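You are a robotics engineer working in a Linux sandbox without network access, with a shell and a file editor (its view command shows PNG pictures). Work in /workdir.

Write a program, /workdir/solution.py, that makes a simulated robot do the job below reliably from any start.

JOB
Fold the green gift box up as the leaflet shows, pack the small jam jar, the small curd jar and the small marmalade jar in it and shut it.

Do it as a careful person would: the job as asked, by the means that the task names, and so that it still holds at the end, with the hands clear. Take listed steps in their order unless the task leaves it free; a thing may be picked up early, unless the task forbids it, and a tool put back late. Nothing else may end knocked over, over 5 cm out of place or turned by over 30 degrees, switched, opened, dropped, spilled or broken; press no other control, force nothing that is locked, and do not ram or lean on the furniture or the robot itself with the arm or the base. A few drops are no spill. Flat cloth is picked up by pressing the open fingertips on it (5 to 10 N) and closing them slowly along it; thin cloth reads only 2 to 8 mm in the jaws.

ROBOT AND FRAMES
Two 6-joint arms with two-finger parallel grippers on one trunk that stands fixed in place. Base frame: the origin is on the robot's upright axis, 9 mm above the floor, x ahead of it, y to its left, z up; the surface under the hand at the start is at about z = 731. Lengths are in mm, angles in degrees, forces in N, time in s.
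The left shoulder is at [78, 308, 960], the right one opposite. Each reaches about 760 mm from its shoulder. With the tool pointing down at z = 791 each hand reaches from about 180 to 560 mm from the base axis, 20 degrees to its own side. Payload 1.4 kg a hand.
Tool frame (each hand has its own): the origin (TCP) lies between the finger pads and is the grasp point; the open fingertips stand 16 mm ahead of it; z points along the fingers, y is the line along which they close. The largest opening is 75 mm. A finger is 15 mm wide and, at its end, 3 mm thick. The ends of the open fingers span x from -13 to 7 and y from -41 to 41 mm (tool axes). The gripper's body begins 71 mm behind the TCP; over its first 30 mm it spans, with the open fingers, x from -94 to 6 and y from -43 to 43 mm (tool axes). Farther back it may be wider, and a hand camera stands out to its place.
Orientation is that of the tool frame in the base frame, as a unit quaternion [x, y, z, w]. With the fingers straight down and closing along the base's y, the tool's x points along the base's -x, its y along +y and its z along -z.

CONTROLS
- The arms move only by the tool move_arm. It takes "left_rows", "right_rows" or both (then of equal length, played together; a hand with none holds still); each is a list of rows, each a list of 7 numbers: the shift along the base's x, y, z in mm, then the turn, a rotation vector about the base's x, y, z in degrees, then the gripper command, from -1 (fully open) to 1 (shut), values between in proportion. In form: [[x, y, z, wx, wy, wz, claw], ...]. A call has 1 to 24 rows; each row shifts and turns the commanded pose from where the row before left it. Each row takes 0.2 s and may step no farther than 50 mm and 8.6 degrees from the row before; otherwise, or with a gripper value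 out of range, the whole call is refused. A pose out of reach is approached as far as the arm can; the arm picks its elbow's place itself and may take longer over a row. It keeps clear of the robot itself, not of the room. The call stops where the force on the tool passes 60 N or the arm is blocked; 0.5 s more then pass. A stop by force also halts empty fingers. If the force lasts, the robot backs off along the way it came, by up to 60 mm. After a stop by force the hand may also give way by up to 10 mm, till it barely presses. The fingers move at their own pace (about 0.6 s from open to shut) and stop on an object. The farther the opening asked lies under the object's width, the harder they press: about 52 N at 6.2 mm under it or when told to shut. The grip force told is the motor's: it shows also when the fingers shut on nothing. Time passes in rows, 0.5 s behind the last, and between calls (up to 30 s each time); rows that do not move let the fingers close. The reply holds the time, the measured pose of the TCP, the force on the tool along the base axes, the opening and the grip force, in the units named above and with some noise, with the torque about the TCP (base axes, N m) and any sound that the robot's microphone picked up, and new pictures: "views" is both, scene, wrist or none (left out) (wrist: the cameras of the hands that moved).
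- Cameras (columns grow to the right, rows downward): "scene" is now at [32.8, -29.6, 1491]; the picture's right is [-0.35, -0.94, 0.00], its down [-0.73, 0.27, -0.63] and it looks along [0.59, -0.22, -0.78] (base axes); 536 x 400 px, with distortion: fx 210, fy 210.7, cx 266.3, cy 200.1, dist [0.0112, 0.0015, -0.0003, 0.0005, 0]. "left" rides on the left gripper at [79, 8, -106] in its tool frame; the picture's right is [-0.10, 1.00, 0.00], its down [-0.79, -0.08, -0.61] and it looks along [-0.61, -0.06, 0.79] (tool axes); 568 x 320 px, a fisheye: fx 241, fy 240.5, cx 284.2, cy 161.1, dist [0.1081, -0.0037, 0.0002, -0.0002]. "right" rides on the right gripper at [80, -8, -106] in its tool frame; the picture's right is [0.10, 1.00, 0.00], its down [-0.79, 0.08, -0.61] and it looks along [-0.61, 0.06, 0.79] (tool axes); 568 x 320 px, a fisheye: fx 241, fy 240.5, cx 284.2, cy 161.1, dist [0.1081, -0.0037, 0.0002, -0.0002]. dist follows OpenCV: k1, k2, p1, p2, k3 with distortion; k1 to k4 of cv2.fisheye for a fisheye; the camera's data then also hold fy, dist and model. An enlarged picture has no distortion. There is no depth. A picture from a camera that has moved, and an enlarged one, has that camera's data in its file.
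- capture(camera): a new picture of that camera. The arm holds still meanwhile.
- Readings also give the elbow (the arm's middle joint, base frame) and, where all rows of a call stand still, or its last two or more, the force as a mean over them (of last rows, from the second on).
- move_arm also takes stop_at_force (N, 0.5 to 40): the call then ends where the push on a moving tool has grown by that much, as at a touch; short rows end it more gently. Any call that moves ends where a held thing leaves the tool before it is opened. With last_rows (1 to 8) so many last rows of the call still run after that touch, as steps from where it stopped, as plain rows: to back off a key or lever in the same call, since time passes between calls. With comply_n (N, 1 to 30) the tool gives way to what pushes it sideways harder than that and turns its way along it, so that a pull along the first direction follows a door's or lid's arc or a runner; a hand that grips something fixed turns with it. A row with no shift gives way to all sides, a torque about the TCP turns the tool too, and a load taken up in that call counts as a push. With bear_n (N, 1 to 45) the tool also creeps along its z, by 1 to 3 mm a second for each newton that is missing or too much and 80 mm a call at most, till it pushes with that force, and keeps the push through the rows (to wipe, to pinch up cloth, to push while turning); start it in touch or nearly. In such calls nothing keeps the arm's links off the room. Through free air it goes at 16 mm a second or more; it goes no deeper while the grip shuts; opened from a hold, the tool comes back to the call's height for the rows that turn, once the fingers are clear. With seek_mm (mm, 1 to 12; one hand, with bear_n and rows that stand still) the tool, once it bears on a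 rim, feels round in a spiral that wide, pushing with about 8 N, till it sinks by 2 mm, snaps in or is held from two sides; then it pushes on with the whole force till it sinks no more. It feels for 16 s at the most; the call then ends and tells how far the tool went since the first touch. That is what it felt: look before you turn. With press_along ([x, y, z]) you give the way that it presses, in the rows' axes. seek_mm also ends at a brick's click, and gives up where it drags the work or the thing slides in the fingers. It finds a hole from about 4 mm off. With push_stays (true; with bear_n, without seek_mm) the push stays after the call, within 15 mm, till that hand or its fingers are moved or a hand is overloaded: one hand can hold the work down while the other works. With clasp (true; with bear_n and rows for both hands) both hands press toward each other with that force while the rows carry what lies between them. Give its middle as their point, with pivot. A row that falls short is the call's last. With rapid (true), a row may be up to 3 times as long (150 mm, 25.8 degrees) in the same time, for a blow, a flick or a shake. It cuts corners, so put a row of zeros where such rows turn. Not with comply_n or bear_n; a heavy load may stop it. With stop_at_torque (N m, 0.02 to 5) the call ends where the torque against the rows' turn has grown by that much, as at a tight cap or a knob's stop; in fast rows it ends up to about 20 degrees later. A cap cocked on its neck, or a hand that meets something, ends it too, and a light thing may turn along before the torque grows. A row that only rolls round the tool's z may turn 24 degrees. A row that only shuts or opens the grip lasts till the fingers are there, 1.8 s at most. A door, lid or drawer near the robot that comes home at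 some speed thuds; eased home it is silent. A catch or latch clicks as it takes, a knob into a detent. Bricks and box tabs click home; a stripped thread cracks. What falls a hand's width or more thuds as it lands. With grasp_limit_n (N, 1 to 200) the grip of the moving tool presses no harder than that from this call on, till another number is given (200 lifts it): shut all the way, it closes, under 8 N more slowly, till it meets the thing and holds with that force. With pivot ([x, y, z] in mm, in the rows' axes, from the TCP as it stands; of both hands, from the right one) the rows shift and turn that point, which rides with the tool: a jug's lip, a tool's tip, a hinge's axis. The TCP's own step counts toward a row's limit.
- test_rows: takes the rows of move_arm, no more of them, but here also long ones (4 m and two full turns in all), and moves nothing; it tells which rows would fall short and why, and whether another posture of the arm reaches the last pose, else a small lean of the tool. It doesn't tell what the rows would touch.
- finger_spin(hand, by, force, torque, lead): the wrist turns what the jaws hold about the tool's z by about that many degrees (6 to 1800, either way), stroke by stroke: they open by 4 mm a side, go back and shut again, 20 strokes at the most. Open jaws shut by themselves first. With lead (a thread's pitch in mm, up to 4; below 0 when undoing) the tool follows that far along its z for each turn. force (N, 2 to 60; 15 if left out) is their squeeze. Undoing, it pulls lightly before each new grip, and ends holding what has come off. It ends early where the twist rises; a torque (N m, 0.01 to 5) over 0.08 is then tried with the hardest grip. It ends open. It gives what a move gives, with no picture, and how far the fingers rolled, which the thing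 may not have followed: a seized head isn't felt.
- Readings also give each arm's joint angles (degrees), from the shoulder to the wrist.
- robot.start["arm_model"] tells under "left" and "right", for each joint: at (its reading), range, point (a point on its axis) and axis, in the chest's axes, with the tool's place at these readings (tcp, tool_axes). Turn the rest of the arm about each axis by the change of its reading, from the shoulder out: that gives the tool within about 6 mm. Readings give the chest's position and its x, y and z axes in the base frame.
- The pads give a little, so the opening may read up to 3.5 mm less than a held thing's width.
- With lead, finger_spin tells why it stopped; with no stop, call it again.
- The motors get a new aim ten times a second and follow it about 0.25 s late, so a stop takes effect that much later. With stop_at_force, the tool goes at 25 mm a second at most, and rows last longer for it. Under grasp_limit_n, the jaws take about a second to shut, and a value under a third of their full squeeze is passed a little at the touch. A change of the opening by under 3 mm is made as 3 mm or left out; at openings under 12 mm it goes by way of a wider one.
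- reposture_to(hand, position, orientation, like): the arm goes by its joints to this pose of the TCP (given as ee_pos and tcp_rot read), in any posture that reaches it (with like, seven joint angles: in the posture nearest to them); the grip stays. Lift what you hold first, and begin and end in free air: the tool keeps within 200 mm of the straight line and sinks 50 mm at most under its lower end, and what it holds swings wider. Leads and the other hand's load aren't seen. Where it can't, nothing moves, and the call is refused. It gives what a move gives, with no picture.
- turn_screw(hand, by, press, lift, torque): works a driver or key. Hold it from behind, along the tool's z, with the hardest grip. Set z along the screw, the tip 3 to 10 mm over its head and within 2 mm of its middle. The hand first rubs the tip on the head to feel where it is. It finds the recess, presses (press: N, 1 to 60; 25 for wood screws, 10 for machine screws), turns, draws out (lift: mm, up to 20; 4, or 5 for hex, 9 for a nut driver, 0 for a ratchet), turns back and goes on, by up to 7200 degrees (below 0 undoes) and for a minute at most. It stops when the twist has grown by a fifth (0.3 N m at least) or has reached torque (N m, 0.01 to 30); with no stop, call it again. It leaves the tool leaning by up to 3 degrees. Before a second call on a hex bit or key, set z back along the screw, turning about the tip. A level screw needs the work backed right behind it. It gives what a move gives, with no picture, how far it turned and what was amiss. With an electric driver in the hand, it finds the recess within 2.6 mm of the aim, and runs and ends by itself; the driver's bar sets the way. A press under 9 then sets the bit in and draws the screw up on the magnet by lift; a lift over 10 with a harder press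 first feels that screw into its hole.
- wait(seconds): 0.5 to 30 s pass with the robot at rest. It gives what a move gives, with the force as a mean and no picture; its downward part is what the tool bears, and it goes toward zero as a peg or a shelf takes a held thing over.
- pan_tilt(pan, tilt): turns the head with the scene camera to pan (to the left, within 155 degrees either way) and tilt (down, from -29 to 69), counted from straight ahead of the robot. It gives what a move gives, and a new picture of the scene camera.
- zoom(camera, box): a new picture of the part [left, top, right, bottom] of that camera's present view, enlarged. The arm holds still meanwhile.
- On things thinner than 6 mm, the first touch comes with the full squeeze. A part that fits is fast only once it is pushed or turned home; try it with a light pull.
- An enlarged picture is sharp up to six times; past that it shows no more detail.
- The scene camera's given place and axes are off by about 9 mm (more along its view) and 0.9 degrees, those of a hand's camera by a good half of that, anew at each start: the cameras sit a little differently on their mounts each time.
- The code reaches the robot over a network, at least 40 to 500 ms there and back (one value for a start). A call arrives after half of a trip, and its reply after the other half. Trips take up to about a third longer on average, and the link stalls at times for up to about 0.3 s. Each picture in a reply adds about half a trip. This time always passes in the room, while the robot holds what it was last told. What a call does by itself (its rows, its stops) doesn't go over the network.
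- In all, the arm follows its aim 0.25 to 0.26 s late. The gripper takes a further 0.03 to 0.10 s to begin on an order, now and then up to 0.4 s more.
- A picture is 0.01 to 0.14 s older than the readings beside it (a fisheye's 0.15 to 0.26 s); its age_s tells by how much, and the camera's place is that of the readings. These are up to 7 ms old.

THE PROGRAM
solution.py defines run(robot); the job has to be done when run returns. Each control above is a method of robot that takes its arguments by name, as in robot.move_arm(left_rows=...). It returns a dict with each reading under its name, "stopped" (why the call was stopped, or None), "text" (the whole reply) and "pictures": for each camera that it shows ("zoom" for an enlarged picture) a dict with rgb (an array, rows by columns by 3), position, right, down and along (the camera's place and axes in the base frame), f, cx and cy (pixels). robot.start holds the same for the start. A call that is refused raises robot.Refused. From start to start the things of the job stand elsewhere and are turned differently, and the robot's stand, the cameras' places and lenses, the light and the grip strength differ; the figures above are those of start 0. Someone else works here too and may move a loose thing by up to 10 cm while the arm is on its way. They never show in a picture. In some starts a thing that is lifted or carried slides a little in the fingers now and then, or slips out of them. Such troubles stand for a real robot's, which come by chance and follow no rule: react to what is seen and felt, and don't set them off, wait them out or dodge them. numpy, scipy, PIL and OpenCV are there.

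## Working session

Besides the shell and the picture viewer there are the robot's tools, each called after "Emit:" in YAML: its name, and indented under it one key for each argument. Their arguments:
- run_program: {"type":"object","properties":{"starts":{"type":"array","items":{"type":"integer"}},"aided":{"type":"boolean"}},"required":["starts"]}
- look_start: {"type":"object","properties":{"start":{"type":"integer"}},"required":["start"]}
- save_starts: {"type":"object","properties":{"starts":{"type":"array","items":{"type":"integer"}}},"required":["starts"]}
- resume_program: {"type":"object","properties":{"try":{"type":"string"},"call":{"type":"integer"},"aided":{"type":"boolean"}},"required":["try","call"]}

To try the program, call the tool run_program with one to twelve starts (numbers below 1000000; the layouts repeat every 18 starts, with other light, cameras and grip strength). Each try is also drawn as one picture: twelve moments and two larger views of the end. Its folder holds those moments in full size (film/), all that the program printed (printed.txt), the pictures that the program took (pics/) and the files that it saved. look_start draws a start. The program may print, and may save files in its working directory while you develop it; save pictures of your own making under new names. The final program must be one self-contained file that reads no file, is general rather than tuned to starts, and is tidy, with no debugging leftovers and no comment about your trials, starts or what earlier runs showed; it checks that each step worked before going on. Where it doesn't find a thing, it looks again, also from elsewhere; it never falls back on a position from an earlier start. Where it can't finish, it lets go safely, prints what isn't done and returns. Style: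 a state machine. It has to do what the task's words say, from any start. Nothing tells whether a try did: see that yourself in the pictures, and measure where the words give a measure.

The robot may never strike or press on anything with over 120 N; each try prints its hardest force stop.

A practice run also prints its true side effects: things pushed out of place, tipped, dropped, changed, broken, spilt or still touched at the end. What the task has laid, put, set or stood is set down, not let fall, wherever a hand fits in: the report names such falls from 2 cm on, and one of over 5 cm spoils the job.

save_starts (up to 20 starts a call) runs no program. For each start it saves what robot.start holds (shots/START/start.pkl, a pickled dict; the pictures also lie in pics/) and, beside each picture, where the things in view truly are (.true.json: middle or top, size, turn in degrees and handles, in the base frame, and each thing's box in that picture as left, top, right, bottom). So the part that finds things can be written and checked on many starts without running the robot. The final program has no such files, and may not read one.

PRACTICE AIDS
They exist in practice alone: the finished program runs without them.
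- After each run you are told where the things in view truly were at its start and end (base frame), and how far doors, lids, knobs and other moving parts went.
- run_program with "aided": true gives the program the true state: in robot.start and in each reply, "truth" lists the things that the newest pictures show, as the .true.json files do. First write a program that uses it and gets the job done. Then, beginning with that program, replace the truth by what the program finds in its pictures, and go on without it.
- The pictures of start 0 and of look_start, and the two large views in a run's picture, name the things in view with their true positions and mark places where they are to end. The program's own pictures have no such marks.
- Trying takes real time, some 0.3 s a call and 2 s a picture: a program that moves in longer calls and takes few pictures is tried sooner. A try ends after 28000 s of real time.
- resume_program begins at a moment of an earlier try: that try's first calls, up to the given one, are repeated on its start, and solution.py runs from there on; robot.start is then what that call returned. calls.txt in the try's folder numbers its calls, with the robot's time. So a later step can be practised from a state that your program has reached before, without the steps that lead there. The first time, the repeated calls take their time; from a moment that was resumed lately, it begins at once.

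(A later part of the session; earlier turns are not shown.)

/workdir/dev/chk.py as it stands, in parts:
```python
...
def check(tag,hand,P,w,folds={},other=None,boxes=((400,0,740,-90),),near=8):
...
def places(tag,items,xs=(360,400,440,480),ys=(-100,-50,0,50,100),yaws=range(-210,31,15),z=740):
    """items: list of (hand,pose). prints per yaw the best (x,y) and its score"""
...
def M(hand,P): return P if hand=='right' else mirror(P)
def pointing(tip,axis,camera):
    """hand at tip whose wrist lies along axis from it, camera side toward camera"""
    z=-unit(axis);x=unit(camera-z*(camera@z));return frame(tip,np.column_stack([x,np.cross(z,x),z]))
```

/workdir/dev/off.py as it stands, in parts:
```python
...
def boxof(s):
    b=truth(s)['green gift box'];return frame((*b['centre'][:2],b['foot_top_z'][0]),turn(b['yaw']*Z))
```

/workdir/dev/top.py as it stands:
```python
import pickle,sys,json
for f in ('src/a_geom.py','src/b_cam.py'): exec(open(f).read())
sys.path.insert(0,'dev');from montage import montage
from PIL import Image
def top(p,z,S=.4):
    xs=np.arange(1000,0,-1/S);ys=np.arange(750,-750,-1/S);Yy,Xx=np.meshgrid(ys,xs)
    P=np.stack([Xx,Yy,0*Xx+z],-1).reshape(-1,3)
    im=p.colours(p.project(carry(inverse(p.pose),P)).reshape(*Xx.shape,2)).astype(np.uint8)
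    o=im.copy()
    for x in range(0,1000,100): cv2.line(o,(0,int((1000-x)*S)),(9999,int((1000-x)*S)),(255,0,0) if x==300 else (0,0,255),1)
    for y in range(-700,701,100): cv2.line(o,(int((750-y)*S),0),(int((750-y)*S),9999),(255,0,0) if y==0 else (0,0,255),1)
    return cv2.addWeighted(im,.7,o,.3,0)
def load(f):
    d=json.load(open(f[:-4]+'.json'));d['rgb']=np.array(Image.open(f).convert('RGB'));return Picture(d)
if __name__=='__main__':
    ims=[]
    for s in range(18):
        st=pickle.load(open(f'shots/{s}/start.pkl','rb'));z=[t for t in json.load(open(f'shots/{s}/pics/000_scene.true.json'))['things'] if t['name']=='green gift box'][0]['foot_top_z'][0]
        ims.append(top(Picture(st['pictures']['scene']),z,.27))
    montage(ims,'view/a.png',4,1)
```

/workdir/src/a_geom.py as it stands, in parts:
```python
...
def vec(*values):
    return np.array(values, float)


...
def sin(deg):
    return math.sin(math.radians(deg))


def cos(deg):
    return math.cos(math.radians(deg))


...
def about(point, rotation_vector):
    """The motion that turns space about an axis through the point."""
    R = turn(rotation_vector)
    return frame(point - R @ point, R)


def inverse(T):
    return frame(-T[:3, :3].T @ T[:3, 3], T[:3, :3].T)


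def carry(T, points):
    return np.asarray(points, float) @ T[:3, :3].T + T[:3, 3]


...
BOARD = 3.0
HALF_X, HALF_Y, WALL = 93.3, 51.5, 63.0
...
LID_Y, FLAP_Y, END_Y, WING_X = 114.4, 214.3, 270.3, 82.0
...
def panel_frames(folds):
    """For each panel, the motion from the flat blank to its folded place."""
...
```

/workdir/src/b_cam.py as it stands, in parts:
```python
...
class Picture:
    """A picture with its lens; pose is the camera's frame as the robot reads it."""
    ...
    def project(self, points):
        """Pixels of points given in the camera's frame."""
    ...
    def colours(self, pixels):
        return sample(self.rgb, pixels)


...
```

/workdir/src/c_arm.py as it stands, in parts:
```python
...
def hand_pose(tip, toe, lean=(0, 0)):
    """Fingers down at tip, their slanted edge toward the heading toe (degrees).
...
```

```bash
cd /workdir && cat dev/h.py dev/ops.py dev/mk.sh dev/chk.py; cat dev/e28.py
```

```text
import pickle, copy, os
np.set_printoptions(precision=1,suppress=True,linewidth=200)
def tname(n):
    n=n.replace('green gift box','').strip().replace('wall top','top').replace(' wall','').replace('lid wing','wing').replace('tuck ','')
    return n
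SHORT=lambda n:''.join(w[0] for w in n.split()) if ' ' in n else n
class Dev(Rig):
    def __init__(s,robot,state=None):
        s.robot=robot;s.n=0;s.T={};s.states={};s.pics=[]
        if state:
            S=pickle.load(open('/workdir/runs/'+state[0]+'/states.pkl','rb'))
            s.goal=dict.fromkeys(HANDS);s.lead={h:np.zeros(6) for h in HANDS}
            s.n=state[1];s.__dict__.update(unpack(S[s.n]));s.reply=robot.start
            s.folds.setdefault('bottom',0.)
            if not hasattr(s,'wanted'): s.wanted={h:joints_for(h,s.aim[h]) for h in HANDS}
        else:
            Rig.__init__(s,robot);s.take(robot.start)
            T=s.T[''];s.estimate.values[:4]=[*T['centre'][:2],T['centre'][2]-1.5,T['yaw']];s.estimate.box_may_have_moved(1,.5);s.estimate.covariance[2,2]=1
    def take(s,r):
        s.fresh={tname(t['name']):t for t in r.get('truth',[])};s.T.update(s.fresh)
    def call(s,control,**a):
        r=Rig.call(s,control,**a);s.n+=1;s.take(r)
        odd=[l for l in r['text'].split('\n') if not l.startswith(('time_s','left_','right_','chest','head','left joints','right joints')) and control=='move_arm']
        if odd or r.get('stopped'): print('  !',s.n,r.get('stopped'),' | '.join(odd)[:220])
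        return r
    def move(s,**a):
        for h in HANDS:
            if h in a:
                for st in (a[h] if isinstance(a[h],list) else [a[h]]):
                    P=st[0] if isinstance(st,tuple) else st
                    if P is not None and joint_margin(h,s.box@P)<1:
                        q=joints_for(h,s.box@P);raise RuntimeError(f'{h} margin {P[:3,3]} {q}')
        return Rig.move(s,**a)
    def mark(s,tag=''):
        s.states[s.n]=pack({k:v for k,v in s.__dict__.items() if k not in('robot','states','pics','reply','n')})
        pickle.dump(s.states,open('states.pkl','wb'));print('MARK',s.n,tag)
    def tfolds(s):
        for k,t in s.fresh.items():
            if 'now' in t: s.folds[k]=t['now']
    def rep(s,tag,*hands,cam=None):
        if cam: s.call('capture',camera=cam)
        b=s.T['']
        print(s.n,tag,*[f"{h[0].upper()}{s.pose(h)[:3,3]} F{s.force(h).round()} w{s.width(h):.0f}" for h in hands],'box',*[f'{x:.0f}' for x in b['centre']+[b['yaw']]],f"t{b['tilt']}" if b.get('tilt') else '',' '.join(f"{SHORT(k)}={t['now']:.0f}" for k,t in s.fresh.items() if abs(t.get('now',0))>0.9))
def pack(d):
    d=dict(d);d['estimate']=dict(d['estimate'].__dict__);d['goal']={h:g and tuple(g) for h,g in d['goal'].items()};return copy.deepcopy(d)
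def unpack(d):
    e=Estimate();e.__dict__.update(d['estimate']);w,V=np.linalg.eigh((e.covariance+e.covariance.T)/2);e.covariance=V*np.maximum(w,1e-3)@V.T;d['estimate']=e
    if 'goal' in d: d['goal']={h:g and Goal(*g) for h,g in d['goal'].items()}
    return d
def sync(r,*hands):
    for h in hands:
        r.aim[h]=r.reading(h)
def retruth(r,cam='scene'):
    r.call('capture',camera=cam);T=r.T[''];r.estimate.values[[0,1,3]]=[*T['centre'][:2],T['yaw']];r.estimate.box_may_have_moved(.6,.4)
def test(r,h,*Ps,world=True):
    rows=[];a=r.aim[h]@inverse(TIP)
    for P in Ps:
        b=(P if world else r.reading_for(h,P))@inverse(TIP);rows.append([*map(float,difference(b,a)),1.]);a=b
    return r.robot.test_rows(**{h+'_rows':rows})
def padpose(tip,toe,lean,op,out):
    P=hand_pose(tip,toe,lean);s=np.sign(P[:3,1]@out)
    return P@frame((0,-s*op/2,0))
def mirror(P): return np.diag([-1.,1,1,1])@P@np.diag([1.,-1,1,1])
def up(P,z): return nudged(P,vec(0,0,z,0,0,0))
LOOKS=[];_fit_box=fit_box
def fit_box(picture,camera,folds,free,prior,reaches):
    out=_fit_box(picture,camera,folds,free,prior,reaches)
    LOOKS.append(dict(pic={**picture.__dict__,'rgb':picture.rgb.astype(np.uint8)},camera=camera,folds=dict(folds),free=list(free),prior=prior,reaches=reaches,out=tuple(out)))
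    pickle.dump(LOOKS,open('looks.pkl','wb'));return out
def M(hand,P): return P if hand=='right' else mirror(P)
OTHER={'left':'right','right':'left'}
WIDE=(30,20,12,6,3)
def easy(hand,tip,extra=0):
    """world pose with the fingertips at tip, comfortable for the arm"""
    tip=np.asarray(tip,float);d=tip[:2]-SHOULDER[hand][:2];far=np.linalg.norm(d);d=d/far
    lean=-d*np.clip((far-430)/4+extra,0,60)+vec(np.clip((290-tip[0])/1.7,0,40),0)
    return hand_pose(tip,math.degrees(math.atan2(d[1],d[0])),lean)
def rest_pose(r,h): return inverse(r.box)@hand_pose([320,330 if h=='left' else -330,r.box[2,3]+180],0)
def place(r,x,y,yaw): return frame((x,y,r.box[2,3]),turn(yaw*Z))
def panel(r,name,angle): return panel_frames({**r.folds,name:angle})[name]
def reaching(hand,tip,extra=0):
    tip=np.asarray(tip,float);d=tip[:2]-SHOULDER[hand][:2];far=np.linalg.norm(d)
    return hand_pose(tip,0,-d/far*np.clip((far-430)/4+extra,0,60)+vec(np.clip((290-tip[0])/1.7,0,40),0))
def drag(r,spots,B1,press=15):
    B0=r.box
    def P(h,t,z=3): return inverse(r.box)@reaching(h,carry(between(B0,B1,t),[*spots[h],z]))
    r.move(**{h:[Goal(P(h,0,80),0),P(h,0,14)] for h in HANDS});look(r,'left');look(r,'right');B0=r.box
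    r.move(**{h:Goal(P(h,0),push=-2*Z) for h in HANDS},speed=30);r.move(**{h:Goal(P(h,0),push=-press*Z) for h in HANDS},speed=80)
    was=[r.pose(h)[:3,3]*(1,1,0) for h in HANDS]
    n=math.ceil(max(abs(wrap(heading(B1)-heading(B0)))/15,np.linalg.norm(B1[:3,3]-B0[:3,3])/80))
    def G(h,t):
        d=(P(h,t+.01)[:3,3]-P(h,t)[:3,3])*100;return Goal(P(h,t),push=press*(.35*d/max(15,np.linalg.norm(d))-Z))
    r.move(**{h:[G(h,t) for t in np.linspace(0,1,n+1)] for h in HANDS},speed=100)
    print('lag',*[r.lag(h) for h in HANDS])
    now=[r.pose(h)[:3,3]*(1,1,0) for h in HANDS];r.relax(*HANDS)
    r.move(**{h:[up(r.pose(h),15),up(r.pose(h),100)] for h in HANDS})
    a,b=was[1]-was[0],now[1]-now[0];R=turn(math.degrees(math.atan2(b[1],b[0])-math.atan2(a[1],a[0]))*Z)
    r.expect_box(B0@frame((now[0]+now[1])/2-R@(was[0]+was[1])/2,R),8,3);print('expect',r.box[:3,3],heading(r.box))
    look(r,'left',reaches=WIDE);look(r,'right',reaches=WIDE);r.rep('dragged')
def look(r,h,**a):
    n,m=r.look(h,**a);b=r.T['']
    print(f'  look {h[0]} {n}/{m} err',r.box[:2,3]-b['centre'][:2],f"{wrap(heading(r.box)-b['yaw']):.1f}",*[f"{SHORT(k)}={r.folds[k]:.0f}/{r.T.get(k,b).get('now',b.get('tilt',0)):.0f}" for k in a.get('free',())])
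    if n<.3*m: r.mark();raise Trouble('lost')
def crack(r,h,name,edge,out,toe,top,w=74):
    """edge: a point on the free edge of the flat blank"""
    axis=np.cross(out,Z);edge=vec(*edge,0);P=about(edge+3*out,-2.4*axis)@hand_pose(edge+(3-w/2)*out,toe)
    r.move(**{h:[Goal(up(P,70),w),up(P,12)]});look(r,h);r.settle(h)
    def G(P,inner,outer,op):
        a=P[:3,1]*np.sign(P[:3,1]@out)*w/2000
        return Goal(P,op,inner+outer,np.cross(a,outer-inner))
    def tips():
        P=r.pose(h);a=P[:3,1]*np.sign(P[:3,1]@out)*r.width(h)/2;return f"in {P[:3,3]-a} out {P[:3,3]+a} grip {r.reply[h+'_gripper_force']} w {r.width(h)} F {r.force(h)}"
    r.move(**{h:G(P,-Z,-Z,w)},speed=30);r.move(**{h:G(P,-32*Z-2*out,-4*Z,w)},speed=100);print(tips(),r.reply[h+'_force'])
    P=nudged(P,np.r_[-1.5*out,0,0,0])
    r.move(**{h:G(P,-32*Z-5*out,-4*Z,0)},grasp_limit_n=20,rest=2);print(tips())
    pivot=edge-(w-3)*out+3*Z
    for a in (10,25,40,top):
        r.move(**{h:[G(about(pivot,b*axis)@P,-35*Z-5*out,4*Z,0) for b in (a-7,a)]},speed=100);print(tips())
    r.rep('cracked',h,cam=h)
    Q=about(pivot,top*axis)@P
    r.move(**{h:G(Q,-10*Z,0*Z,75)},rest=1)
    r.move(**{h:[Q,nudged(Q,np.r_[-25*Q[:3,2],0,0,0]),up(P,100)]},grasp_limit_n=200)
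def back_off(P,d): return P@frame((0,0,-d))
F=vec(0,-HALF_Y,BOARD/2)
def pointing(tip,axis,camera):
    z=-unit(axis);x=unit(camera-z*(camera@z));return frame(tip,np.column_stack([x,np.cross(z,x),z]))
def grip_pose(h,a,u,tilt,toe): return about(F,-(a-90)*X)@M(h,hand_pose([u,-HALF_Y,39.5],toe,(tilt,0)))
def holding(P,down=0,torque=0,push=0*Z):
    H=vec(P[0,3],*F[1:]);f=push-down*Z
    return Goal(P,None,f,np.cross((H-P[:3,3])/1000,f)-torque*X)
def pinch(r,h,grip,least=42):
    a=r.folds['front'];P=grip_pose(h,max(a,least),*grip);P[:3,3]=grip_pose(h,a,*grip)[:3,3]
    r.move(**{h:[Goal(up(back_off(P,45),50),26),back_off(P,45)]});look(r,h,free=['front'],doubt=5)
    a=r.folds['front'];P=grip_pose(h,max(a,least),*grip);P[:3,3]=grip_pose(h,a,*grip)[:3,3]
    r.move(**{h:[back_off(P,35),P]},speed=80);print('lag',r.lag(h),r.force(h),r.reply[h+'_force']);r.settle(h,tolerance=2.5);r.rep('at',h)
    r.move(**{h:Goal(grip_pose(h,max(a,least),*grip),0)},grasp_limit_n=200,rest=3);r.rep('pinched',h,cam=h)
def let_go(r,h):
    P=r.pose(h);r.move(**{h:[P,Goal(P,30)]},rest=1);r.move(**{h:[back_off(P,45),up(back_off(P,45),50)]})
def slide(r,h,goal,B1):
    B0=r.box;n=math.ceil(max(abs(wrap(heading(B1)-heading(B0)))/20,np.linalg.norm(B1[:3,3]-B0[:3,3])/100))
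    r.move(**{h:[goal._replace(pose=inverse(B0)@between(B0,B1,(i+1)/n)@goal.pose) for i in range(n)]},speed=120)
    r.expect_box(B1,5,2);r.goal[h]=goal
def fold_front(r,h,top=145):
    g=(30,20,180);pinch(r,h,g)
    r.move(**{h:[holding(grip_pose(h,b,*g),6,.002*b) for b in np.linspace(50,top,8)]},speed=100);r.rep('over',h,cam=h)
    a=.6*(top-16)
    r.move(**{h:[holding(grip_pose(h,b,*g),4,.004*(b-a)) for b in np.linspace(top-10,a,5)]},speed=100);r.folds['front']=a
    let_go(r,h);r.estimate.box_may_have_moved(6,2);look(r,h,free=['front'],doubt=5,reaches=WIDE)

def torque(angle,length): return 3.05e-5*length*(7+.4*angle)
def fold_back(r,h,B):
    o=OTHER[h];g=(25,0,0);s=1 if h=='right' else -1
    pinch(r,o,g);slide(r,o,holding(grip_pose(o,r.folds['front'],*g),1),B);look(r,o,free=['front'],doubt=3,reaches=WIDE);r.mark()
    r.folds['bottom']=r.folds['front']-36;r.folds['front']=28
    r.move(**{o:[holding(grip_pose(o,a,*g),2) for a in (55,40,28)]},speed=100);r.rep('tilted',o,cam=o)
    def finger(b,t,e,force=0):
        T=panel_frames({'bottom':b,'back':t})['back']
        P=pointing(carry(T,[-s*15,HALF_Y+48,-2]),vec(s*sin(25),cos(e)*cos(25),sin(e)*cos(25)),s*X)
        return Goal(P,0,force*T[:3,2])
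    b=r.folds['bottom'];P=frame((0,0,-12))@finger(b,0,5).pose
    r.move(**{h:[Goal(up(back_off(P,190),50),0),back_off(P,170)]});look(r,h,free=['bottom','back','lid'],doubt=6,reaches=WIDE);r.mark()
    b=r.folds['bottom'];P=frame((0,0,-12))@finger(b,0,5).pose
    r.move(**{h:P},speed=120);r.rep('under',h,cam=h)
    for b,t,a,e in ((b,5,35,8),(b,25,60,20),(32,50,75,35),(25,80,70,55),(12,110,50,70),(0,135,30,80),(0,150,28,85),(0,162,28,85)):
        G=finger(b,t,e,torque(t,180)/.048+max(0,t-135)*.4)
        r.folds.update(bottom=b,back=t,front=a)
        r.move(**{h:G,o:holding(grip_pose(o,a,*g),4,0,-G.push*(1,1,0))},speed=100);r.rep(f't{t}',h,o,cam='scene');print('      lag',r.lag(h),r.lag(o))
    r.mark()
    for t,a,e in ((140,28,78),(115,45,62),(90,65,42),(74,80,33)):
        G=finger(0,t,e,max(0,t-95)*.1);r.folds.update(back=t,front=a)
        r.move(**{h:G,o:holding(grip_pose(o,a,*g),4,0,-G.push*(1,1,0))},speed=100)
    r.folds['back']=88;r.move(**{h:back_off(G.pose,60)});r.rep('free',h,o,cam='scene');r.mark()
#!/bin/bash
cd /workdir; cat src/[a-e]_*.py dev/h.py "$@" > solution.py; python3 -m py_compile solution.py
# offline clearance checks
exec(open('/workdir/dev/off.py').read())
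def hand_parts(w,side=1):
    parts={}
    for nm,s in (('f+',1),('f-',-1)):
        p=[]
        for h in np.arange(0,87,3.):
            t=np.interp(h,[0,27,60,87],[2.7,7.4,21,22]);x0=max(-94,-6.2-0.92*h)
            for x in np.linspace(x0,6.3,max(2,int((6.3-x0)/5)+1)):
                tt=t if x>-12 else np.interp(x,[x0,-12],[max(2.7,t*.6),t])
                p+=[(x,s*w/2,-h),(x,s*(w/2+tt),-h)]
        parts[nm]=np.array(p)
    def box(a,b,st=7):
        g=np.stack(np.meshgrid(*[np.linspace(i,j,int(abs(j-i)/st)+2) for i,j in zip(a,b)]),-1).reshape(-1,3)
        return g[(np.isclose(g,a)|np.isclose(g,b)).any(1)]
    parts['body']=box((-94,-45,-120),(7,45,-78))
    parts['wrist']=box((-78,-34,-215),(-10,34,-120),9)
    parts['cam']=np.r_[box((60,-8*side-22,-155),(105,-8*side+22,-112)),box((0,-15,-145),(60,15,-122))]
    return parts
DM={}
for n,p in PANELS.items():
    m=np.ones((1400,1400),np.uint8);cv2.fillPoly(m,[np.round((np.array(p[3],float)+350)*2).astype(np.int32)],0)
    DM[n]=cv2.distanceTransform(m,cv2.DIST_L2,5)/2
def panel_dist(pts,folds):
    out={}
    for n,T in panel_frames(folds).items():
        q=carry(inverse(T),pts);i=np.clip(np.round((q[:,:2]+350)*2).astype(int),0,1399)
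        out[n]=np.hypot(DM[n][i[:,1],i[:,0]],np.maximum(0,abs(q[:,2]-1.5)-1.5))
    return out
SH=lambda n:''.join(w[0] for w in n.split()) if ' ' in n else n
def check(tag,hand,P,w,folds={},other=None,boxes=((400,0,740,-90),),near=8):
    parts=hand_parts(w,1 if hand=='right' else -1);msg=[]
    for nm,p in parts.items():
        q=carry(P,p)
        if nm[0]!='f' and q[:,2].min()<near+4: msg.append(f'{nm}:table {q[:,2].min():.0f}')
        for n,d in panel_dist(q,folds).items():
            if d.min()<near: msg.append(f'{nm}:{SH(n)} {d.min():.0f}'+(f'@{-p[d.argmin(),2]:.0f}' if nm[0]=='f' else ''))
    if other is not None:
        from scipy.spatial import cKDTree
        o=carry(other[0],np.concatenate(list(hand_parts(other[1],-1 if hand=='right' else 1).values())))
        msg.append(f'other {cKDTree(o).query(carry(P,np.concatenate(list(parts.values()))))[0].min():.0f}')
    ms=[]
    for b in boxes:
        W=frame(b[:3],turn(b[3]*Z))@P;ms.append(f'{joint_margin(hand,W):.0f}/{body_gap(W):.0f}')
    print(f'{tag:10s}',P[:3,3],'m',' '.join(ms),'|',', '.join(msg))
def body_gap(W):
    c=carry(W,[-20,0,-103]);h=(c[2]-850)/100;return c[0]-247+36.5*h+13*max(h,-1.4)**2
def mirror(P): return np.diag([-1.,1,1,1])@P@np.diag([1.,-1,1,1])
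def padpose(tip,toe,lean,op,out):
    P=hand_pose(tip,toe,lean);s=np.sign(P[:3,1]@out)
    return P@frame((0,-s*op/2,0))
def places(tag,items,xs=(360,400,440,480),ys=(-100,-50,0,50,100),yaws=range(-210,31,15),z=740):
    """items: list of (hand,pose). prints per yaw the best (x,y) and its score"""
    out=[]
    for yaw in yaws:
        best=(-999,)
        for x in xs:
            for y in ys:
                B=frame((x,y,z),turn(yaw*Z));sc=min(min(joint_margin(h,B@P),body_gap(B@P)-15) for h,P in items)
                if sc>best[0]: best=(sc,x,y)
        if best[0]>0: out.append(f'{yaw}:{best[0]:.0f}@{best[1]},{best[2]}')
    print(tag,' '.join(out))
def M(hand,P): return P if hand=='right' else mirror(P)
def pointing(tip,axis,camera):
    """hand at tip whose wrist lies along axis from it, camera side toward camera"""
    z=-unit(axis);x=unit(camera-z*(camera@z));return frame(tip,np.column_stack([x,np.cross(z,x),z]))
def run(robot):
    r=Dev(robot,('045_start10',123));o='left';g=(25,0,0)
    def to(a):
        r.move(left=holding(grip_pose(o,a,*g),1),speed=100);r.call('capture',camera=o);P=r.pose(o)
        return f"{math.degrees(math.atan2(-P[2,2],P[1,2])):.0f}:f{r.T['front']['now']:.1f},t{r.T[''].get('tilt',0)},b{r.T['back']['now']:.1f},M{(r.box[:3,0]@r.reply['left_moment']):.2f}"
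    def free():
        r.move(left=Goal(r.pose(o),50),rest=2);r.call('capture',camera=o);a=r.T['front']['now'];r.call('wait',seconds=8);r.call('capture',camera=o);print('  free',a,r.T['front']['now'])
        r.move(left=grip_pose(o,a,*g));r.move(left=Goal(grip_pose(o,a,*g),0),rest=3)
    print(*[to(a) for a in (70,64,56)]);free()
    print(*[to(a) for a in (48,38,28)]);r.call('wait',seconds=8);print(to(28));free()
    print(*[to(a) for a in (60,75,90)]);free()
```

View /workdir/start0/pics/000_scene.png

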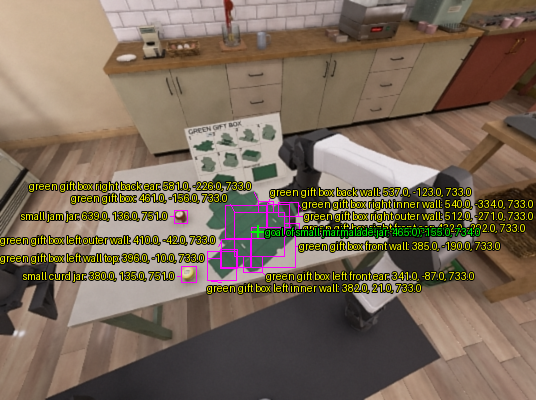

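```bash
cd /workdir && ls runs | tail -20; ls runs/045* runs/046* runs/043*; ls view pics shots/0 shots/0/pics; cat shots/10/pics/*scene*.true.json | head -120; cat dev/dry.py dev/off.py dev/lv.py
```

```text
029_start10
030_start10
031_start10
032_start10
033_start10
034_start10
035_start10
036_start12
036_start4
036_start7
037_start10
038_start10
039_start10
040_start10
041_start10
042_start10
043_start10
044_start10
045_start10
046_start10
runs/043_start10:
calls.txt
film.png
printed.txt
solution.py
states.pkl

runs/045_start10:
calls.txt
film.png
looks.pkl
printed.txt
solution.py
states.pkl

runs/046_start10:
calls.txt
film.png
printed.txt
solution.py
pics:

shots/0:
pics
start.pkl

shots/0/pics:
000_left.json
000_left.png
000_left.true.json
000_right.json
000_right.png
000_right.true.json
000_scene.json
000_scene.png
000_scene.true.json

view:
a.png
b.png
lv.png
m.png
{"time_s": 0.0, "things": [{"name": "green gift box", "centre": [378.0, 13.0, 750.0], "size": [186.0, 103.0, 3.0], "yaw": -66.0, "tilt": 0, "foot_top_z": [748.0, 751.0], "box": [238, 189, 293, 229]}, {"name": "small jam jar", "centre": [547.0, 221.0, 768.0], "size": [43.0, 43.0, 40.0], "yaw": -179.0, "tilt": 0, "foot_top_z": [748.0, 788.0], "box": [210, 162, 222, 176]}, {"name": "green gift box inside", "top": [381.0, 14.0, 751.0], "size": [142.0, 76.0], "yaw": -66.0}, {"name": "small curd jar", "centre": [448.0, 307.0, 768.0], "size": [43.0, 43.0, 40.0], "yaw": 30.0, "tilt": 0, "foot_top_z": [748.0, 788.0], "box": [184, 182, 198, 196]}, {"name": "small marmalade jar", "centre": [609.0, -188.0, 768.0], "size": [43.0, 43.0, 40.0], "yaw": 60.0, "tilt": 0, "foot_top_z": [748.0, 788.0]}, {"name": "green gift box right front ear", "centre": [350.0, -124.0, 750.0], "handles": [[360.0, -137.0, 750.0]], "moves":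 "turns", "axis": [-0.91, -0.41, 0.0], "pivot": [339.0, -104.0, 750.0], "now": -0.0, "shut_open": [90.0, 0.0], "box": [293, 207, 309, 224]}, {"name": "green gift box front wall", "centre": [302.0, -22.0, 750.0], "moves": "turns", "axis": [-0.41, 0.91, 0.0], "pivot": [331.0, -9.0, 750.0], "now": 0.0, "shut_open": [90.0, 0.0], "box": [249, 211, 301, 244]}, {"name": "green gift box right outer wall", "centre": [429.0, -101.0, 750.0], "moves": "turns", "axis": [-0.91, -0.41, 0.0], "pivot": [416.0, -72.0, 750.0], "now": -0.0, "shut_open": [90.0, 0.0], "box": [281, 183, 308, 211]}, {"name": "green gift box right wall top", "centre": [444.0, -133.0, 750.0], "moves": "turns", "axis": [-0.91, -0.41, 0.0], "pivot": [442.0, -130.0, 750.0], "now": -0.0, "shut_open": [90.0, 0.0], "box": [296, 184, 309, 203]}, {"name": "green gift box right inner wall", "centre": [458.0, -164.0, 750.0], "handles": [[467.0, -185.0, 750.0]], "moves": "turns", "axis": [-0.91, -0.41, 0.0], "pivot": [445.0, -136.0, 750.0], "now": -0.0, "shut_open": [90.0, 0.0], "box": [297, 183, 317, 203]}, {"name": "green gift box right back ear", "centre": [498.0, -56.0, 750.0], "handles": [[502.0, -73.0, 750.0]], "moves": "turns", "axis": [-0.91, -0.41, 0.0], "pivot": [491.0, -35.0, 750.0], "now": 0.0, "shut_open": [90.0, 0.0], "box": [274, 176, 283, 189]}, {"name": "green gift box left front ear", "centre": [257.0, 81.0, 750.0], "handles": [[254.0, 98.0, 750.0]], "moves": "turns", "axis": [0.91, 0.41, 0.0], "pivot": [264.0, 60.0, 750.0], "now": -0.0, "shut_open": [90.0, 0.0], "box": [238, 230, 255, 246]}, {"name": "green gift box back wall", "centre": [454.0, 47.0, 750.0], "moves": "turns", "axis": [0.41, -0.91, 0.0], "pivot": [425.0, 34.0, 750.0], "now": -0.0, "shut_open": [90.0, 0.0], "box": [234, 178, 281, 206]}, {"name":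 "green gift box left outer wall", "centre": [326.0, 126.0, 750.0], "moves": "turns", "axis": [0.91, 0.41, 0.0], "pivot": [339.0, 98.0, 750.0], "now": -0.0, "shut_open": [90.0, 0.0], "box": [222, 206, 248, 236]}, {"name": "green gift box left wall top", "centre": [312.0, 158.0, 750.0], "moves": "turns", "axis": [0.91, 0.41, 0.0], "pivot": [313.0, 155.0, 750.0], "now": -0.0, "shut_open": [90.0, 0.0], "box": [222, 213, 232, 235]}, {"name": "green gift box left back ear", "centre": [406.0, 149.0, 750.0], "handles": [[395.0, 162.0, 750.0]], "moves": "turns", "axis": [0.91, 0.41, 0.0], "pivot": [417.0, 129.0, 750.0], "now": 0.0, "shut_open": [90.0, 0.0], "box": [224, 193, 239, 209]}]}# dry run of solution.py on a kinematic mock: margins and clearances of every goal
import sys,os
exec(open('/workdir/dev/chk.py').read())
G={'__name__':'sol'};exec(compile(open('/workdir/solution.py').read(),'solution.py','exec'),G)
os.chdir('/tmp')
pic0=pickle.load(open('/workdir/shots/10/start.pkl','rb'))['pictures']
V='-v' in sys.argv
class Mock:
    Refused=RuntimeError;start={}
    def reply(s,**k):
        r=s.r;d={'stopped':None,'text':'','time_s':0}
        for h in HANDS:
            g=r.goal[h]
            if g is not None and h in s.moved: s.at[h]=link_frames(h,r.joints(h,g.pose))[-1]
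            T=s.at[h]@inverse(TIP)
            d.update({h+'_ee_pos':list(T[:3,3]),h+'_tcp_rot':list(Rotation.from_matrix(T[:3,:3]).as_quat()),h+'_grip_width':max(r.opening[h],2),h+'_force':[0,0,0],h+'_moment':[0,0,0],h+'_gripper_force':0})
        s.moved=();return {**d,**k}
    def move_arm(s,**a):
        s.moved=[h for h in HANDS if h+'_rows' in a]
        for h in s.moved:
            rows=np.array(a[h+'_rows']);assert len(rows)<=24 and np.linalg.norm(rows[:,:3],axis=1).max()<=50 and np.linalg.norm(rows[:,3:6],axis=1).max()<=8.6
        return s.reply()
    def wait(s,**a): return s.reply()
    def capture(s,camera):
        r=s.r
        if camera=='scene': return s.reply()
        C=s.at[camera]@r.nominal_mount[camera];d=dict(pic0[camera],position=C[:3,3],right=C[:3,0],down=C[:3,1],along=C[:3,2])
        p=G['Picture'](d);cam=r.pose(camera)@r.mount[camera]
        if not hasattr(s,'rays'): s.rays=p.rays(np.mgrid[:p.height:2,:p.width:2][::-1].reshape(2,-1).T+.5)
        m=panels_met(panel_frames(r.folds),cam[:3,3],s.rays@cam[:3,:3].T)[1].reshape(p.height//2,-1).astype(np.float32)
        m=cv2.resize(m,None,fx=2,fy=2)[...,None];d['rgb']=m*vec(50,100,70)+(1-m)*210
        return s.reply(pictures={camera:d})
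mock=Mock();Dev=G['Dev'];init=Dev.__init__;move=G['Rig'].move
def ini(s,robot,state=None):
    init(s,robot,state);mock.r=s;mock.moved=();mock.at=dict(s.aim);s.reply=mock.reply();s.fresh={}
from scipy.spatial import cKDTree
def mv(s,**a):
    paths={h:a[h] if isinstance(a[h],list) else [a[h]] for h in HANDS if h in a}
    now={h:(s.pose(h),s.opening[h]) for h in HANDS};worst={}
    def low(k,v): worst[k]=min(worst.get(k,1e9),v)
    for i in range(max(map(len,paths.values()))):
        nxt=dict(now)
        for h,p in paths.items():
            if i<len(p) and p[i] is not None:
                g=p[i] if isinstance(p[i],tuple) else (p[i],None);nxt[h]=(g[0],now[h][1] if g[1] is None else g[1])
        for t in (.25,.5,.75,1):
            cl={}
            for h in HANDS:
                P=between(now[h][0],nxt[h][0],t);parts=hand_parts(now[h][1]+t*(nxt[h][1]-now[h][1]),1 if h=='right' else -1);cl[h]=carry(P,np.concatenate(list(parts.values())))
                if h not in paths: continue
                low((h[0],'jm',12),joint_margin(h,s.box@P));low((h[0],'gap',25),body_gap(s.box@P))
                for nm,p in parts.items():
                    q=carry(P,p)
                    if nm[0]!='f': low((h[0],nm+':table',12),q[:,2].min())
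                    else: q=q[p[:,2]<-24]
                    for n,d in panel_dist(q,s.folds).items(): low((h[0],nm+':'+SH(n),6),d.min())
            low(('','hands',45),cKDTree(cl['left']).query(cl['right'])[0].min())
        now=nxt
    bad=[f'{h}.{k} {v:.0f}' for (h,k,lim),v in worst.items() if v<lim and not (k.startswith('f') and k.endswith(':front') and v>1.5)]
    if bad: print('  ~~',sys._getframe(2).f_code.co_name if sys._getframe(2).f_code.co_name not in('go','settle') else sys._getframe(3).f_code.co_name,s.n,*[now[h][0][:3,3].round() for h in paths],', '.join(bad))
    return move(s,**a)
Dev.__init__=ini;G['Rig'].move=mv;G['DRY']=True
if not V: G['print']=lambda *a,**k: print(*a) if a and isinstance(a[0],str) and a[0]=='MARK' else None
G['run'](mock);print('calls to',mock.r.n)
import pickle,json,glob,sys
for f in sorted(glob.glob('/workdir/src/[a-e]_*.py')): exec(open(f).read())
np.set_printoptions(precision=1,suppress=True,linewidth=200)
def truth(s):
    th={}
    for c in ('left','right','scene'):
        for t in json.load(open(f'/workdir/shots/{s}/pics/000_{c}.true.json'))['things']: th[t['name']]=t
    return th
def boxof(s):
    b=truth(s)['green gift box'];return frame((*b['centre'][:2],b['foot_top_z'][0]),turn(b['yaw']*Z))
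# usage: lv.py run i j ... : overlays of looks (red: before, yellow: after)
exec(open('/workdir/dev/off.py').read())
def getpic(L):
    p=Picture.__new__(Picture);p.__dict__.update(L['pic']);p.rgb=p.rgb.astype(np.float32);return p
def after(L,change=None):
    c=L['out'][0] if change is None else change
    return nudged(L['camera'],c),{**L['folds'],**{n:L['folds'][n]+d for n,d in zip(L['free'],c[6:])}}
def draw(p,*states,S=2):
    im=cv2.resize(np.clip(p.rgb,0,255).astype(np.uint8),None,fx=S,fy=S,interpolation=cv2.INTER_CUBIC)
    for (cam,folds),col in zip(states,((255,0,0),(255,255,0))):
        for x,y in green_outline(p,cam,folds)[:,4:6]: cv2.circle(im,(int((x+.5)*S),int((y+.5)*S)),1,col,-1)
    return im
if __name__=='__main__':
    Ls=pickle.load(open(glob.glob(f'/workdir/runs/{sys.argv[1]}*/looks.pkl')[0],'rb'))
    ims=[draw(getpic(Ls[int(i)]),(Ls[int(i)]['camera'],Ls[int(i)]['folds']),after(Ls[int(i)])) for i in sys.argv[2:]]
    im=np.concatenate(ims,0)
    cv2.imwrite('/workdir/view/lv.png',im[...,::-1])
```

```bash
cd /workdir && cat > /tmp/t1.py <<'E'
exec(open('/workdir/dev/chk.py').read())
def ear_grip(a,tip,lean,cam):
    T=panel_frames({'back':a})['back']
    ax=vec(sin(lean),cos(lean),0)
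    return T@pointing(vec(*tip,1.5),ax,cam*vec(cos(lean),-sin(lean),0))
B=(435,-122,748,-143)
for tip,lean,cam in (((116,90),50,1),((114,88),55,1),((118,94),45,1),((112,88),60,1),((112,92),35,-1),((112,92),25,-1)):
    print(tip,lean,cam)
    for a in (35,90,145,152):
        check(f'a{a}','right',ear_grip(a,tip,lean,cam),3,{'front':74,'back':a},boxes=(B,),near=7)
    places('  pl',[('right',ear_grip(a,tip,lean,cam)) for a in (35,60,90,120,150)],xs=(400,440,480,520),ys=(-200,-150,-100,-50,0),yaws=range(-200,-100,10))
E
python3 /tmp/t1.py; cat dev/e24.py; cat runs/043_start10/printed.txt | cut -c1-220
```

```text
(116, 90) 50 1
a35        [116.   83.   23.6] m 20/123 | f+:rbe 0@0, f+:rw 0@36, f-:rbe 0@0, f-:rw 0@36, body:rw 2, cam:table -6
a90        [116.   51.5  40. ] m 17/81 | f+:rbe 0@0, f+:rw 0@33, f-:rbe 0@0, f-:rw 0@33, body:rw 2
a145       [116.   20.   23.6] m -16/4 | f+:rbe 0@0, f+:rw 0@39, f-:rbe 0@0, f-:rw 0@33, body:rw 2, cam:table 7
a152       [116.   17.5  19.6] m -25/-4 | f+:rfe 0@60, f+:rbe 0@0, f+:rw 0@48, f-:rbe 0@0, f-:rw 0@33, body:table 1, body:rw 2, body:ri 0, cam:table 3
  pl -180:17@520,-200 -170:21@520,-150 -160:27@520,-100 -150:32@520,0 -140:15@520,0 -130:5@520,0
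(114, 88) 55 1
a35        [114.   81.4  22.4] m 17/113 | f+:rbe 0@0, f+:rw 0@42, f-:rbe 0@0, f-:rw 0@45, body:table 8, body:rw 4, cam:table -15
a90        [114.   51.5  38. ] m 13/74 | f+:rbe 0@0, f+:rw 0@36, f-:rbe 0@12, f-:rw 0@36, body:rw 4
a145       [114.   21.6  22.4] m -31/3 | f+:rbe 0@12, f+:rw 0@36, f-:rbe 0@0, f-:rw 0@36, body:table 8, body:rw 4, body:ri 5, cam:table -2
a152       [114.   19.3  18.6] m -38/-4 | f+:rfe 0@63, f+:rbe 0@3, f+:rw 0@45, f-:rbe 0@0, f-:rw 0@36, body:table -3, body:rw 4, body:ri 0, cam:table -4
  pl -180:4@520,-200 -170:16@520,-150 -160:19@520,-50 -150:20@520,0 -140:6@520,0
(118, 94) 45 1
a35        [118.   86.3  25.9] m 23/133 | f+:rbe 0@0, f+:rw 0@33, f-:rbe 0@0, f-:rw 0@27, body:rw 2, cam:table 4
a90        [118.   51.5  44. ] m 21/90 | f+:rbe 0@0, f+:rw 0@27, f-:rbe 0@0, f-:rw 0@27, body:rw 2
a145       [118.   16.7  25.9] m 1/5 | f+:rbe 0@0, f+:rw 0@27, f-:rbe 0@0, f-:rw 0@27, body:rw 2
a152       [118.   14.   21.5] m -8/-3 | f+:rfe 0@57, f+:rbe 0@0, f+:rw 0@63, f-:rbe 0@0, f-:rw 0@27, body:table 5, body:rw 2, body:ri 5
  pl -190:9@520,-200 -180:20@520,-200 -170:24@520,-200 -160:27@520,-100 -150:30@520,0 -140:24@520,0 -130:13@520,0 -120:0@480,0
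(112, 88) 60 1
a35        [112.   81.4  22.4] m 15/106 | f+:rbe 0@0, f+:rw 0@39, f-:rbe 0@0, f-:rw 0@39, body:table 4, cam:table -22
a90        [112.   51.5  38. ] m 10/68 | f+:rbe 0@0, f+:rw 0@39, f-:rbe 0@12, f-:rw 0@39, cam:table 3
a145       [112.   21.6  22.4] m -43/2 | f+:rbe 0@0, f+:rw 0@39, f-:rbe 0@0, f-:rw 0@39, body:table 4, body:ri 1, cam:table -9
a152       [112.   19.3  18.6] m -49/-5 | f+:rfe 1@63, f+:rbe 0@15, f+:rw 0@60, f-:rbe 0@0, f-:rw 0@39, body:table -6, body:ri 0, cam:table -10
  pl -170:2@520,-150 -160:7@520,-50 -150:9@520,0
(112, 92) 35 -1
a35        [112.   84.7  24.7] m -3/114 | f+:rbe 0@0, f-:rbe 0@0, body:table -6
a90        [112.   51.5  42. ] m -26/74 | f+:rbe 0@0, f-:rbe 0@0
a145       [112.   18.3  24.7] m -22/2 | f+:rbe 0@0, f-:rbe 0@0, body:table -6, body:ri 0
a152       [112.   15.7  20.5] m -23/-5 | f+:rbe 0@0, f-:rbe 0@6, body:table -15, body:ri 0
  pl 
(112, 92) 25 -1
a35        [112.   84.7  24.7] m 1/133 | f+:rbe 0@3, f+:rw 0@72, f-:rbe 0@0, f-:rw 0@72, body:table 6, body:rw 3, cam:flap 0
a90        [112.   51.5  42. ] m -27/90 | f+:rbe 0@15, f+:rw 0@72, f-:rbe 0@0, f-:rw 0@72, body:rw 3, cam:flap 0
a145       [112.   18.3  24.7] m -38/9 | f+:rbe 0@0, f+:rw 0@72, f-:rbe 0@0, f-:rw 0@72, body:table 6, body:rfe 1, body:rw 3, body:ri 4, cam:flap 0
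a152       [112.   15.7  20.5] m -37/1 | f+:rbe 0@0, f+:rw 0@72, f-:rfe 2@75, f-:rbe 0@0, f-:rw 0@72, body:table -5, body:rfe 1, body:rw 3, body:ri 0, cam:flap 0
  pl 
def run(robot):
    r=Dev(robot,('027_start10',68))
    drag(r,{'left':(-125,-25),'right':(125,25)},place(r,440,-120,-147))
    r.move(left=rest_pose(r,'left'));r.mark()
    crack(r,'right','front',(40,-114.4),-Y,180,55)
    r.folds['front']=25;r.estimate.box_may_have_moved(5,2);look(r,'right',free=['front'],reaches=WIDE);r.mark()
    fold_front(r,'right');r.move(right=rest_pose(r,'right'));r.mark()
  look l 198/313 err [-0.  -0.3] 0.2
  look r 140/261 err [ 0.1 -0.2] 0.2
lag [1.8 7.9 0.2] [-8.4  8.2  0.6]
expect [ 431.9 -125.   748.4] -144.2356986146331
  look l 184/188 err [-5.7 -2.4] 0.3
  look r 298/384 err [-1.6 -0.8] 0.1
78 dragged box 435 -122 750 -143  
MARK 79 
  look r 133/229 err [-0.8 -0.5] 0.1
in [ 43.7 -42.6  -3.7] out [  43.6 -116.2   -6.3] grip 0.1 w 73.6 F [  0.3  -2.3 -33.7] [-1.0, 1.4, 31.9]
in [ 44.  -42.5  -4.3] out [  43.9 -113.3   -7.1] grip 15.9 w 70.8 F [  0.3   0.6 -33.4]
in [ 39.8 -41.9   0.3] out [  39.7 -111.8    8.6] grip 17.2 w 70.4 F [ -0.1  -2.  -28.7]
in [ 39.  -42.6   0.5] out [  39.1 -104.4   25.3] grip 14.1 w 66.6 F [ -0.2  -0.8 -28. ]
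in [ 38.6 -45.3  -0.1] out [ 39.4 -94.9  36.6] grip 11.4 w 61.6 F [ -0.6   1.1 -27. ]
in [ 38.2 -46.   -0.7] out [ 39.3 -82.7  45.4] grip 16.7 w 58.9 F [ -0.3   3.2 -26.7]
93 cracked R[ 38.7 -64.3  22.4] F[ -0.   3. -27.] w59 box 436 -123 750 -143  front=55
  look r 226/273 err [-1.1  1. ] 0.0 front=25/25
MARK 96 
  look r 149/219 err [-1.1  1.1] 0.0 front=25/25
105 at R[ 31.9 -86.9  21.5] F[-1.  2. -2.] w26 box 437 -124 750 -143  front=25
107 pinched R[ 31.4 -79.1  33.4] F[-1.  1. -2.] w3 box 440 -127 752 -143 t2 front=38 back=2
109 over R[ 29.1 -17.5  30.6] F[-1. -3. -7.] w3 box 439 -122 752 -143 t2 front=140 rfe=-5 back=2 lfe=-5
  look r 135/211 err [-1.2  4.6] -1.6 front=80/74
MARK 114 
```

```bash
cd /workdir && cat > /tmp/t2.py <<'E'
exec(open('/workdir/dev/chk.py').read())
F=vec(0,-HALF_Y,BOARD/2)
def grip_pose(h,a,u,tilt,toe): return about(F,-(a-90)*X)@M(h,hand_pose([u,-HALF_Y,39.5],toe,(tilt,0)))
def crackposes(edge,out,toe,top,side=0,w=74):
    axis=np.cross(out,Z);edge=vec(*edge,0);P=about(edge,side*out)@hand_pose(edge+(3-w/2)*out,toe)
    pivot=edge-(w-3)*out+3*Z
    return [P,about(pivot,top*axis)@P]
def pusher(tip,e,side=10,d=1):
    return pointing(tip,vec(sin(side),d*cos(e)*cos(side),sin(e)*cos(side)),X)
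def chain(t,p,f,c):
    fr=panel_frames({'back':t,'lid':p,'flap':f});v=END_Y-c
    return carry(fr['flap' if v>FLAP_Y else 'lid' if v>LID_Y else 'back'],[0,v,-2.7])
W=[(0,0,20,10,35),(10,7,20,14,30),(20,14,20,25,30),(30,19,20,45,30),(45,20,20,80,30),(55,17,20,130,30),(65,8,20,167,32),(90,8,20,168,45),(120,8,20,168,62),(140,8,20,168,70),(168,8,20,168,80)]
back=[]
for t,p,f,c,e in W:
    P=pusher(chain(t,p,f,c),e);back.append(('right',P));check(f't{t}','right',P,0,{'back':t,'lid':p,'flap':f},boxes=((420,50,740,-160),(420,50,740,-180)),near=5)
kw=dict(xs=(380,420,460),ys=(-100,-50,0,50,100,150),yaws=range(-220,-110,10))
places('back path',back,**kw)
for top in (35,45,55):
    places(f'flapcrack{top}',[('right',P) for P in crackposes((0,END_Y),Y,180,top)],**kw)
    places(f'frontcrackL{top}',[('left',P) for P in crackposes((40,-LID_Y),-Y,180,top)],**kw)
    places(f'frontcrackL{top} side',[('left',P) for P in crackposes((40,-LID_Y),-Y,180,top,-20)],**kw)
    places(f'frontcrackR{top}',[('right',P) for P in crackposes((40,-LID_Y),-Y,180,top)],**kw)
front=[('left',pusher(vec(40,-HALF_Y-50*cos(t),1.5+50*sin(t)),e,10,-1)) for t,e in ((5,45),(45,45),(90,55),(140,70),(168,80))]
places('front path',front,**kw)
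hold=[('right',pusher(vec(40,35,3),35)),('left',pusher(vec(0,-35,3),35,10,-1))]
places('holders',hold,**kw)
pin=[('left',grip_pose('left',a,25,0,0)) for a in (28,95)]
places('pinch',pin,**kw)
al=back+front+hold+pin+[('right',P) for P in crackposes((0,END_Y),Y,180,45)]
places('all',al,**kw)
places('all+L35',al+[('left',P) for P in crackposes((40,-LID_Y),-Y,180,35)],**kw)
places('all+L40s',al+[('left',P) for P in crackposes((40,-LID_Y),-Y,180,40,-20)],**kw)
places('all+R45',al+[('right',P) for P in crackposes((40,-LID_Y),-Y,180,45)],**kw)
places('all+R45s',al+[('right',P) for P in crackposes((40,-LID_Y),-Y,180,45,-20)],**kw)
E
python3 /tmp/t2.py
```

```text
t0         [  0.  259.   13.3] m -12/281 32/163 | f+:flap 0@0, f-:flap 0@9
t10        [  0.  245.   63.6] m -90/292 28/177 | f+:flap 0@0, f-:flap 3@0
t20        [  0.  215.  101.5] m 6/298 28/193 | f+:flap 0@0, f-:flap 2@0
t30        [  0.  179.4 117.1] m 17/293 30/201 | f+:flap 0@0, f-:flap 2@0
t45        [  0.  131.9 113. ] m 28/275 33/199 | f+:lid 0@0, f-:lid 2@0
t55        [ 0.  99.6 76.4] m 28/247 36/182 | f+:lid 0@0, f-:lid 2@0
t65        [ 0.  77.2 46.7] m 30/229 40/172 | f+:back 0@0, f+:lid 4@9, f-:back 2@0
t90        [ 0.  55.7 52.3] m 44/225 53/181 | f+:back 0@0, f-:back 2@0
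t120       [ 0.  29.7 47.6] m 42/214 61/187 | f+:back 0@0, f-:back 2@0
t140       [ 0.  15.3 37.4] m 38/203 51/185 | f+:back 1@0, f-:back 2@0
t168       [ 0.   2.7 16.2] m 31/185 37/178 | f+:back 2@0, f-:back 2@0
back path -210:16@460,-100 -200:30@460,0 -190:30@420,50 -180:29@380,100 -170:28@380,100 -160:27@380,100
flapcrack35 -220:25@460,-100 -210:32@420,-100 -200:40@380,-100 -190:43@380,-100 -180:47@380,-100 -170:49@380,-100 -160:43@380,-100 -150:35@380,-100 -140:17@380,-100
frontcrackL35 -220:52@380,150 -210:53@380,150 -200:50@380,150 -190:42@380,150 -180:35@380,150 -170:29@380,150 -160:24@380,150 -150:20@380,150 -140:17@380,150 -130:16@380,150 -120:15@380,150
frontcrackL35 side -220:59@460,100 -210:55@460,100 -200:53@460,150 -190:50@460,150 -180:48@460,150 -170:46@460,150 -160:37@420,150 -150:27@420,150 -140:21@380,150 -130:17@380,150 -120:12@380,150
frontcrackR35 -220:40@380,-100 -210:41@380,-100 -200:42@380,-100 -190:43@380,-100 -180:45@380,-100 -170:47@380,-100 -160:49@380,-100 -150:51@380,-100 -140:45@380,-50 -130:36@380,-100 -120:29@380,-100
flapcrack45 -220:19@420,-100 -210:20@420,-100 -200:29@380,-100 -190:34@380,-100 -180:40@380,-100 -170:43@380,-100 -160:43@380,-100 -150:35@380,-100 -140:17@380,-100
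frontcrackL45 -220:44@420,150 -210:44@380,100 -200:44@380,150 -190:33@380,150 -180:24@380,150 -170:16@380,150 -160:11@380,150 -150:6@380,150 -140:3@380,150 -130:1@380,150 -120:0@380,150
frontcrackL45 side -220:50@460,100 -210:47@460,150 -200:43@460,150 -190:40@380,100 -180:40@420,150 -170:34@420,150 -160:25@380,150 -150:16@380,150 -140:9@380,150 -130:3@380,150
frontcrackR45 -220:40@380,-100 -210:41@380,-100 -200:42@380,-100 -190:43@380,-100 -180:45@380,-100 -170:45@380,-100 -160:43@380,-100 -150:43@380,-100 -140:40@380,0 -130:27@380,-50 -120:17@380,-100
flapcrack55 -220:6@420,-100 -210:14@380,-100 -200:17@380,-100 -190:22@380,-100 -180:30@380,-100 -170:34@380,-100 -160:34@380,-50 -150:34@380,-100 -140:17@380,-100
frontcrackL55 -220:34@380,50 -210:35@380,100 -200:34@380,150 -190:21@380,150 -180:11@380,150 -170:3@380,150
frontcrackL55 side -220:43@460,150 -210:36@460,150 -200:32@460,150 -190:33@380,100 -180:33@380,150 -170:21@380,150 -160:10@380,150 -150:1@380,150
frontcrackR55 -220:33@380,-100 -210:36@380,-100 -200:39@380,-100 -190:43@380,-100 -180:39@380,-50 -170:36@380,-50 -160:34@380,-50 -150:34@380,-100 -140:34@380,0 -130:17@380,0 -120:3@380,-100
front path -220:32@380,-50 -210:43@380,-100 -200:45@380,-100 -190:47@380,-50 -180:50@420,-50 -170:48@460,0 -160:40@460,150 -150:35@460,-50 -140:33@460,-50 -130:26@460,0 -120:17@460,50
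holders -210:28@420,50 -200:34@420,150 -190:40@460,-100 -180:42@420,0 -170:40@420,50 -160:40@420,150 -150:32@420,-50 -140:23@380,-50 -130:12@380,0
pinch -200:23@380,0 -190:27@380,50 -180:29@380,150 -170:29@380,0 -160:31@380,50 -150:32@420,100 -140:32@460,150 -130:26@460,150 -120:14@420,-100
all -190:17@380,0 -180:21@380,0 -170:26@380,0 -160:12@380,50
all+L35 -190:13@380,0 -180:10@380,50 -170:13@380,50 -160:9@380,50
all+L40s -190:17@380,0 -180:21@380,0 -170:14@380,50 -160:12@380,50
all+R45 -190:17@380,0 -180:21@380,0 -170:26@380,0 -160:8@380,50
all+R45s -190:17@380,0 -180:21@380,0 -170:26@380,0 -160:12@380,50
```

```bash
cd /workdir && cat dev/top2.py; cat > dev/top3.py <<'E'
exec(open('/workdir/dev/off.py').read())
tiles=[]
for s in range(18):
    p=Picture(pickle.load(open(f'/workdir/shots/{s}/start.pkl','rb'))['pictures']['scene']);B=boxof(s)
    xs=np.arange(900,100,-3.);ys=np.arange(600,-600,-3.)
    g=np.stack([*np.meshgrid(xs,ys,indexing='ij'),np.full((len(xs),len(ys)),B[2,3])],-1)
    px=p.project(carry(inverse(p.pose),g.reshape(-1,3))).reshape(len(xs),len(ys),2)
    im=np.ascontiguousarray(np.clip(p.colours(px),0,255).astype(np.uint8))
    for x in range(200,900,100):
        for y in range(-500,600,100): cv2.circle(im,(int((600-y)/3),int((900-x)/3)),3 if (x,y)==(400,0) else 1,(255,0,0),-1)
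    cv2.putText(im,str(s),(5,20),0,.7,(255,255,0),2);tiles.append(im)
im=np.concatenate([np.concatenate(tiles[i:i+4] if i<16 else tiles[16:]+[tiles[0]*0]*2,1) for i in range(0,18,4)],0)
cv2.imwrite('/workdir/view/a.png',im[...,::-1])
E
python3 dev/top3.py
```

```text
import sys,pickle,json
sys.path.insert(0,'dev')
src=open('dev/top.py').read().split("if __name__")[0];exec(src)
S=.27
ims=[]
for s in range(18):
    st=pickle.load(open(f'shots/{s}/start.pkl','rb'))
    th={}
    for c in ('left','right','scene'):
        for t in json.load(open(f'shots/{s}/pics/000_{c}.true.json'))['things']: th[t['name']]=t
    b=th['green gift box'];z=b['foot_top_z'][0]
    im=top(Picture(st['pictures']['scene']),z,S)
    px=lambda p:(int((750-p[1])*S),int((1000-p[0])*S))
    B=frame((*b['centre'][:2],0),turn(b['yaw']*Z))
    for n,p in PANELS.items():
        cv2.polylines(im,[np.array([px(q) for q in carry(B,at_height(np.array(p[3],float),0))])],True,(0,255,0),1)
    for n,t in th.items():
        if n.endswith('jar') and 'centre' in t: cv2.circle(im,px(t['centre']),int(21.5*S),(255,0,255),2)
    ims.append(im[20:250,20:385])
montage(ims,'view/a.png',4,1)
```

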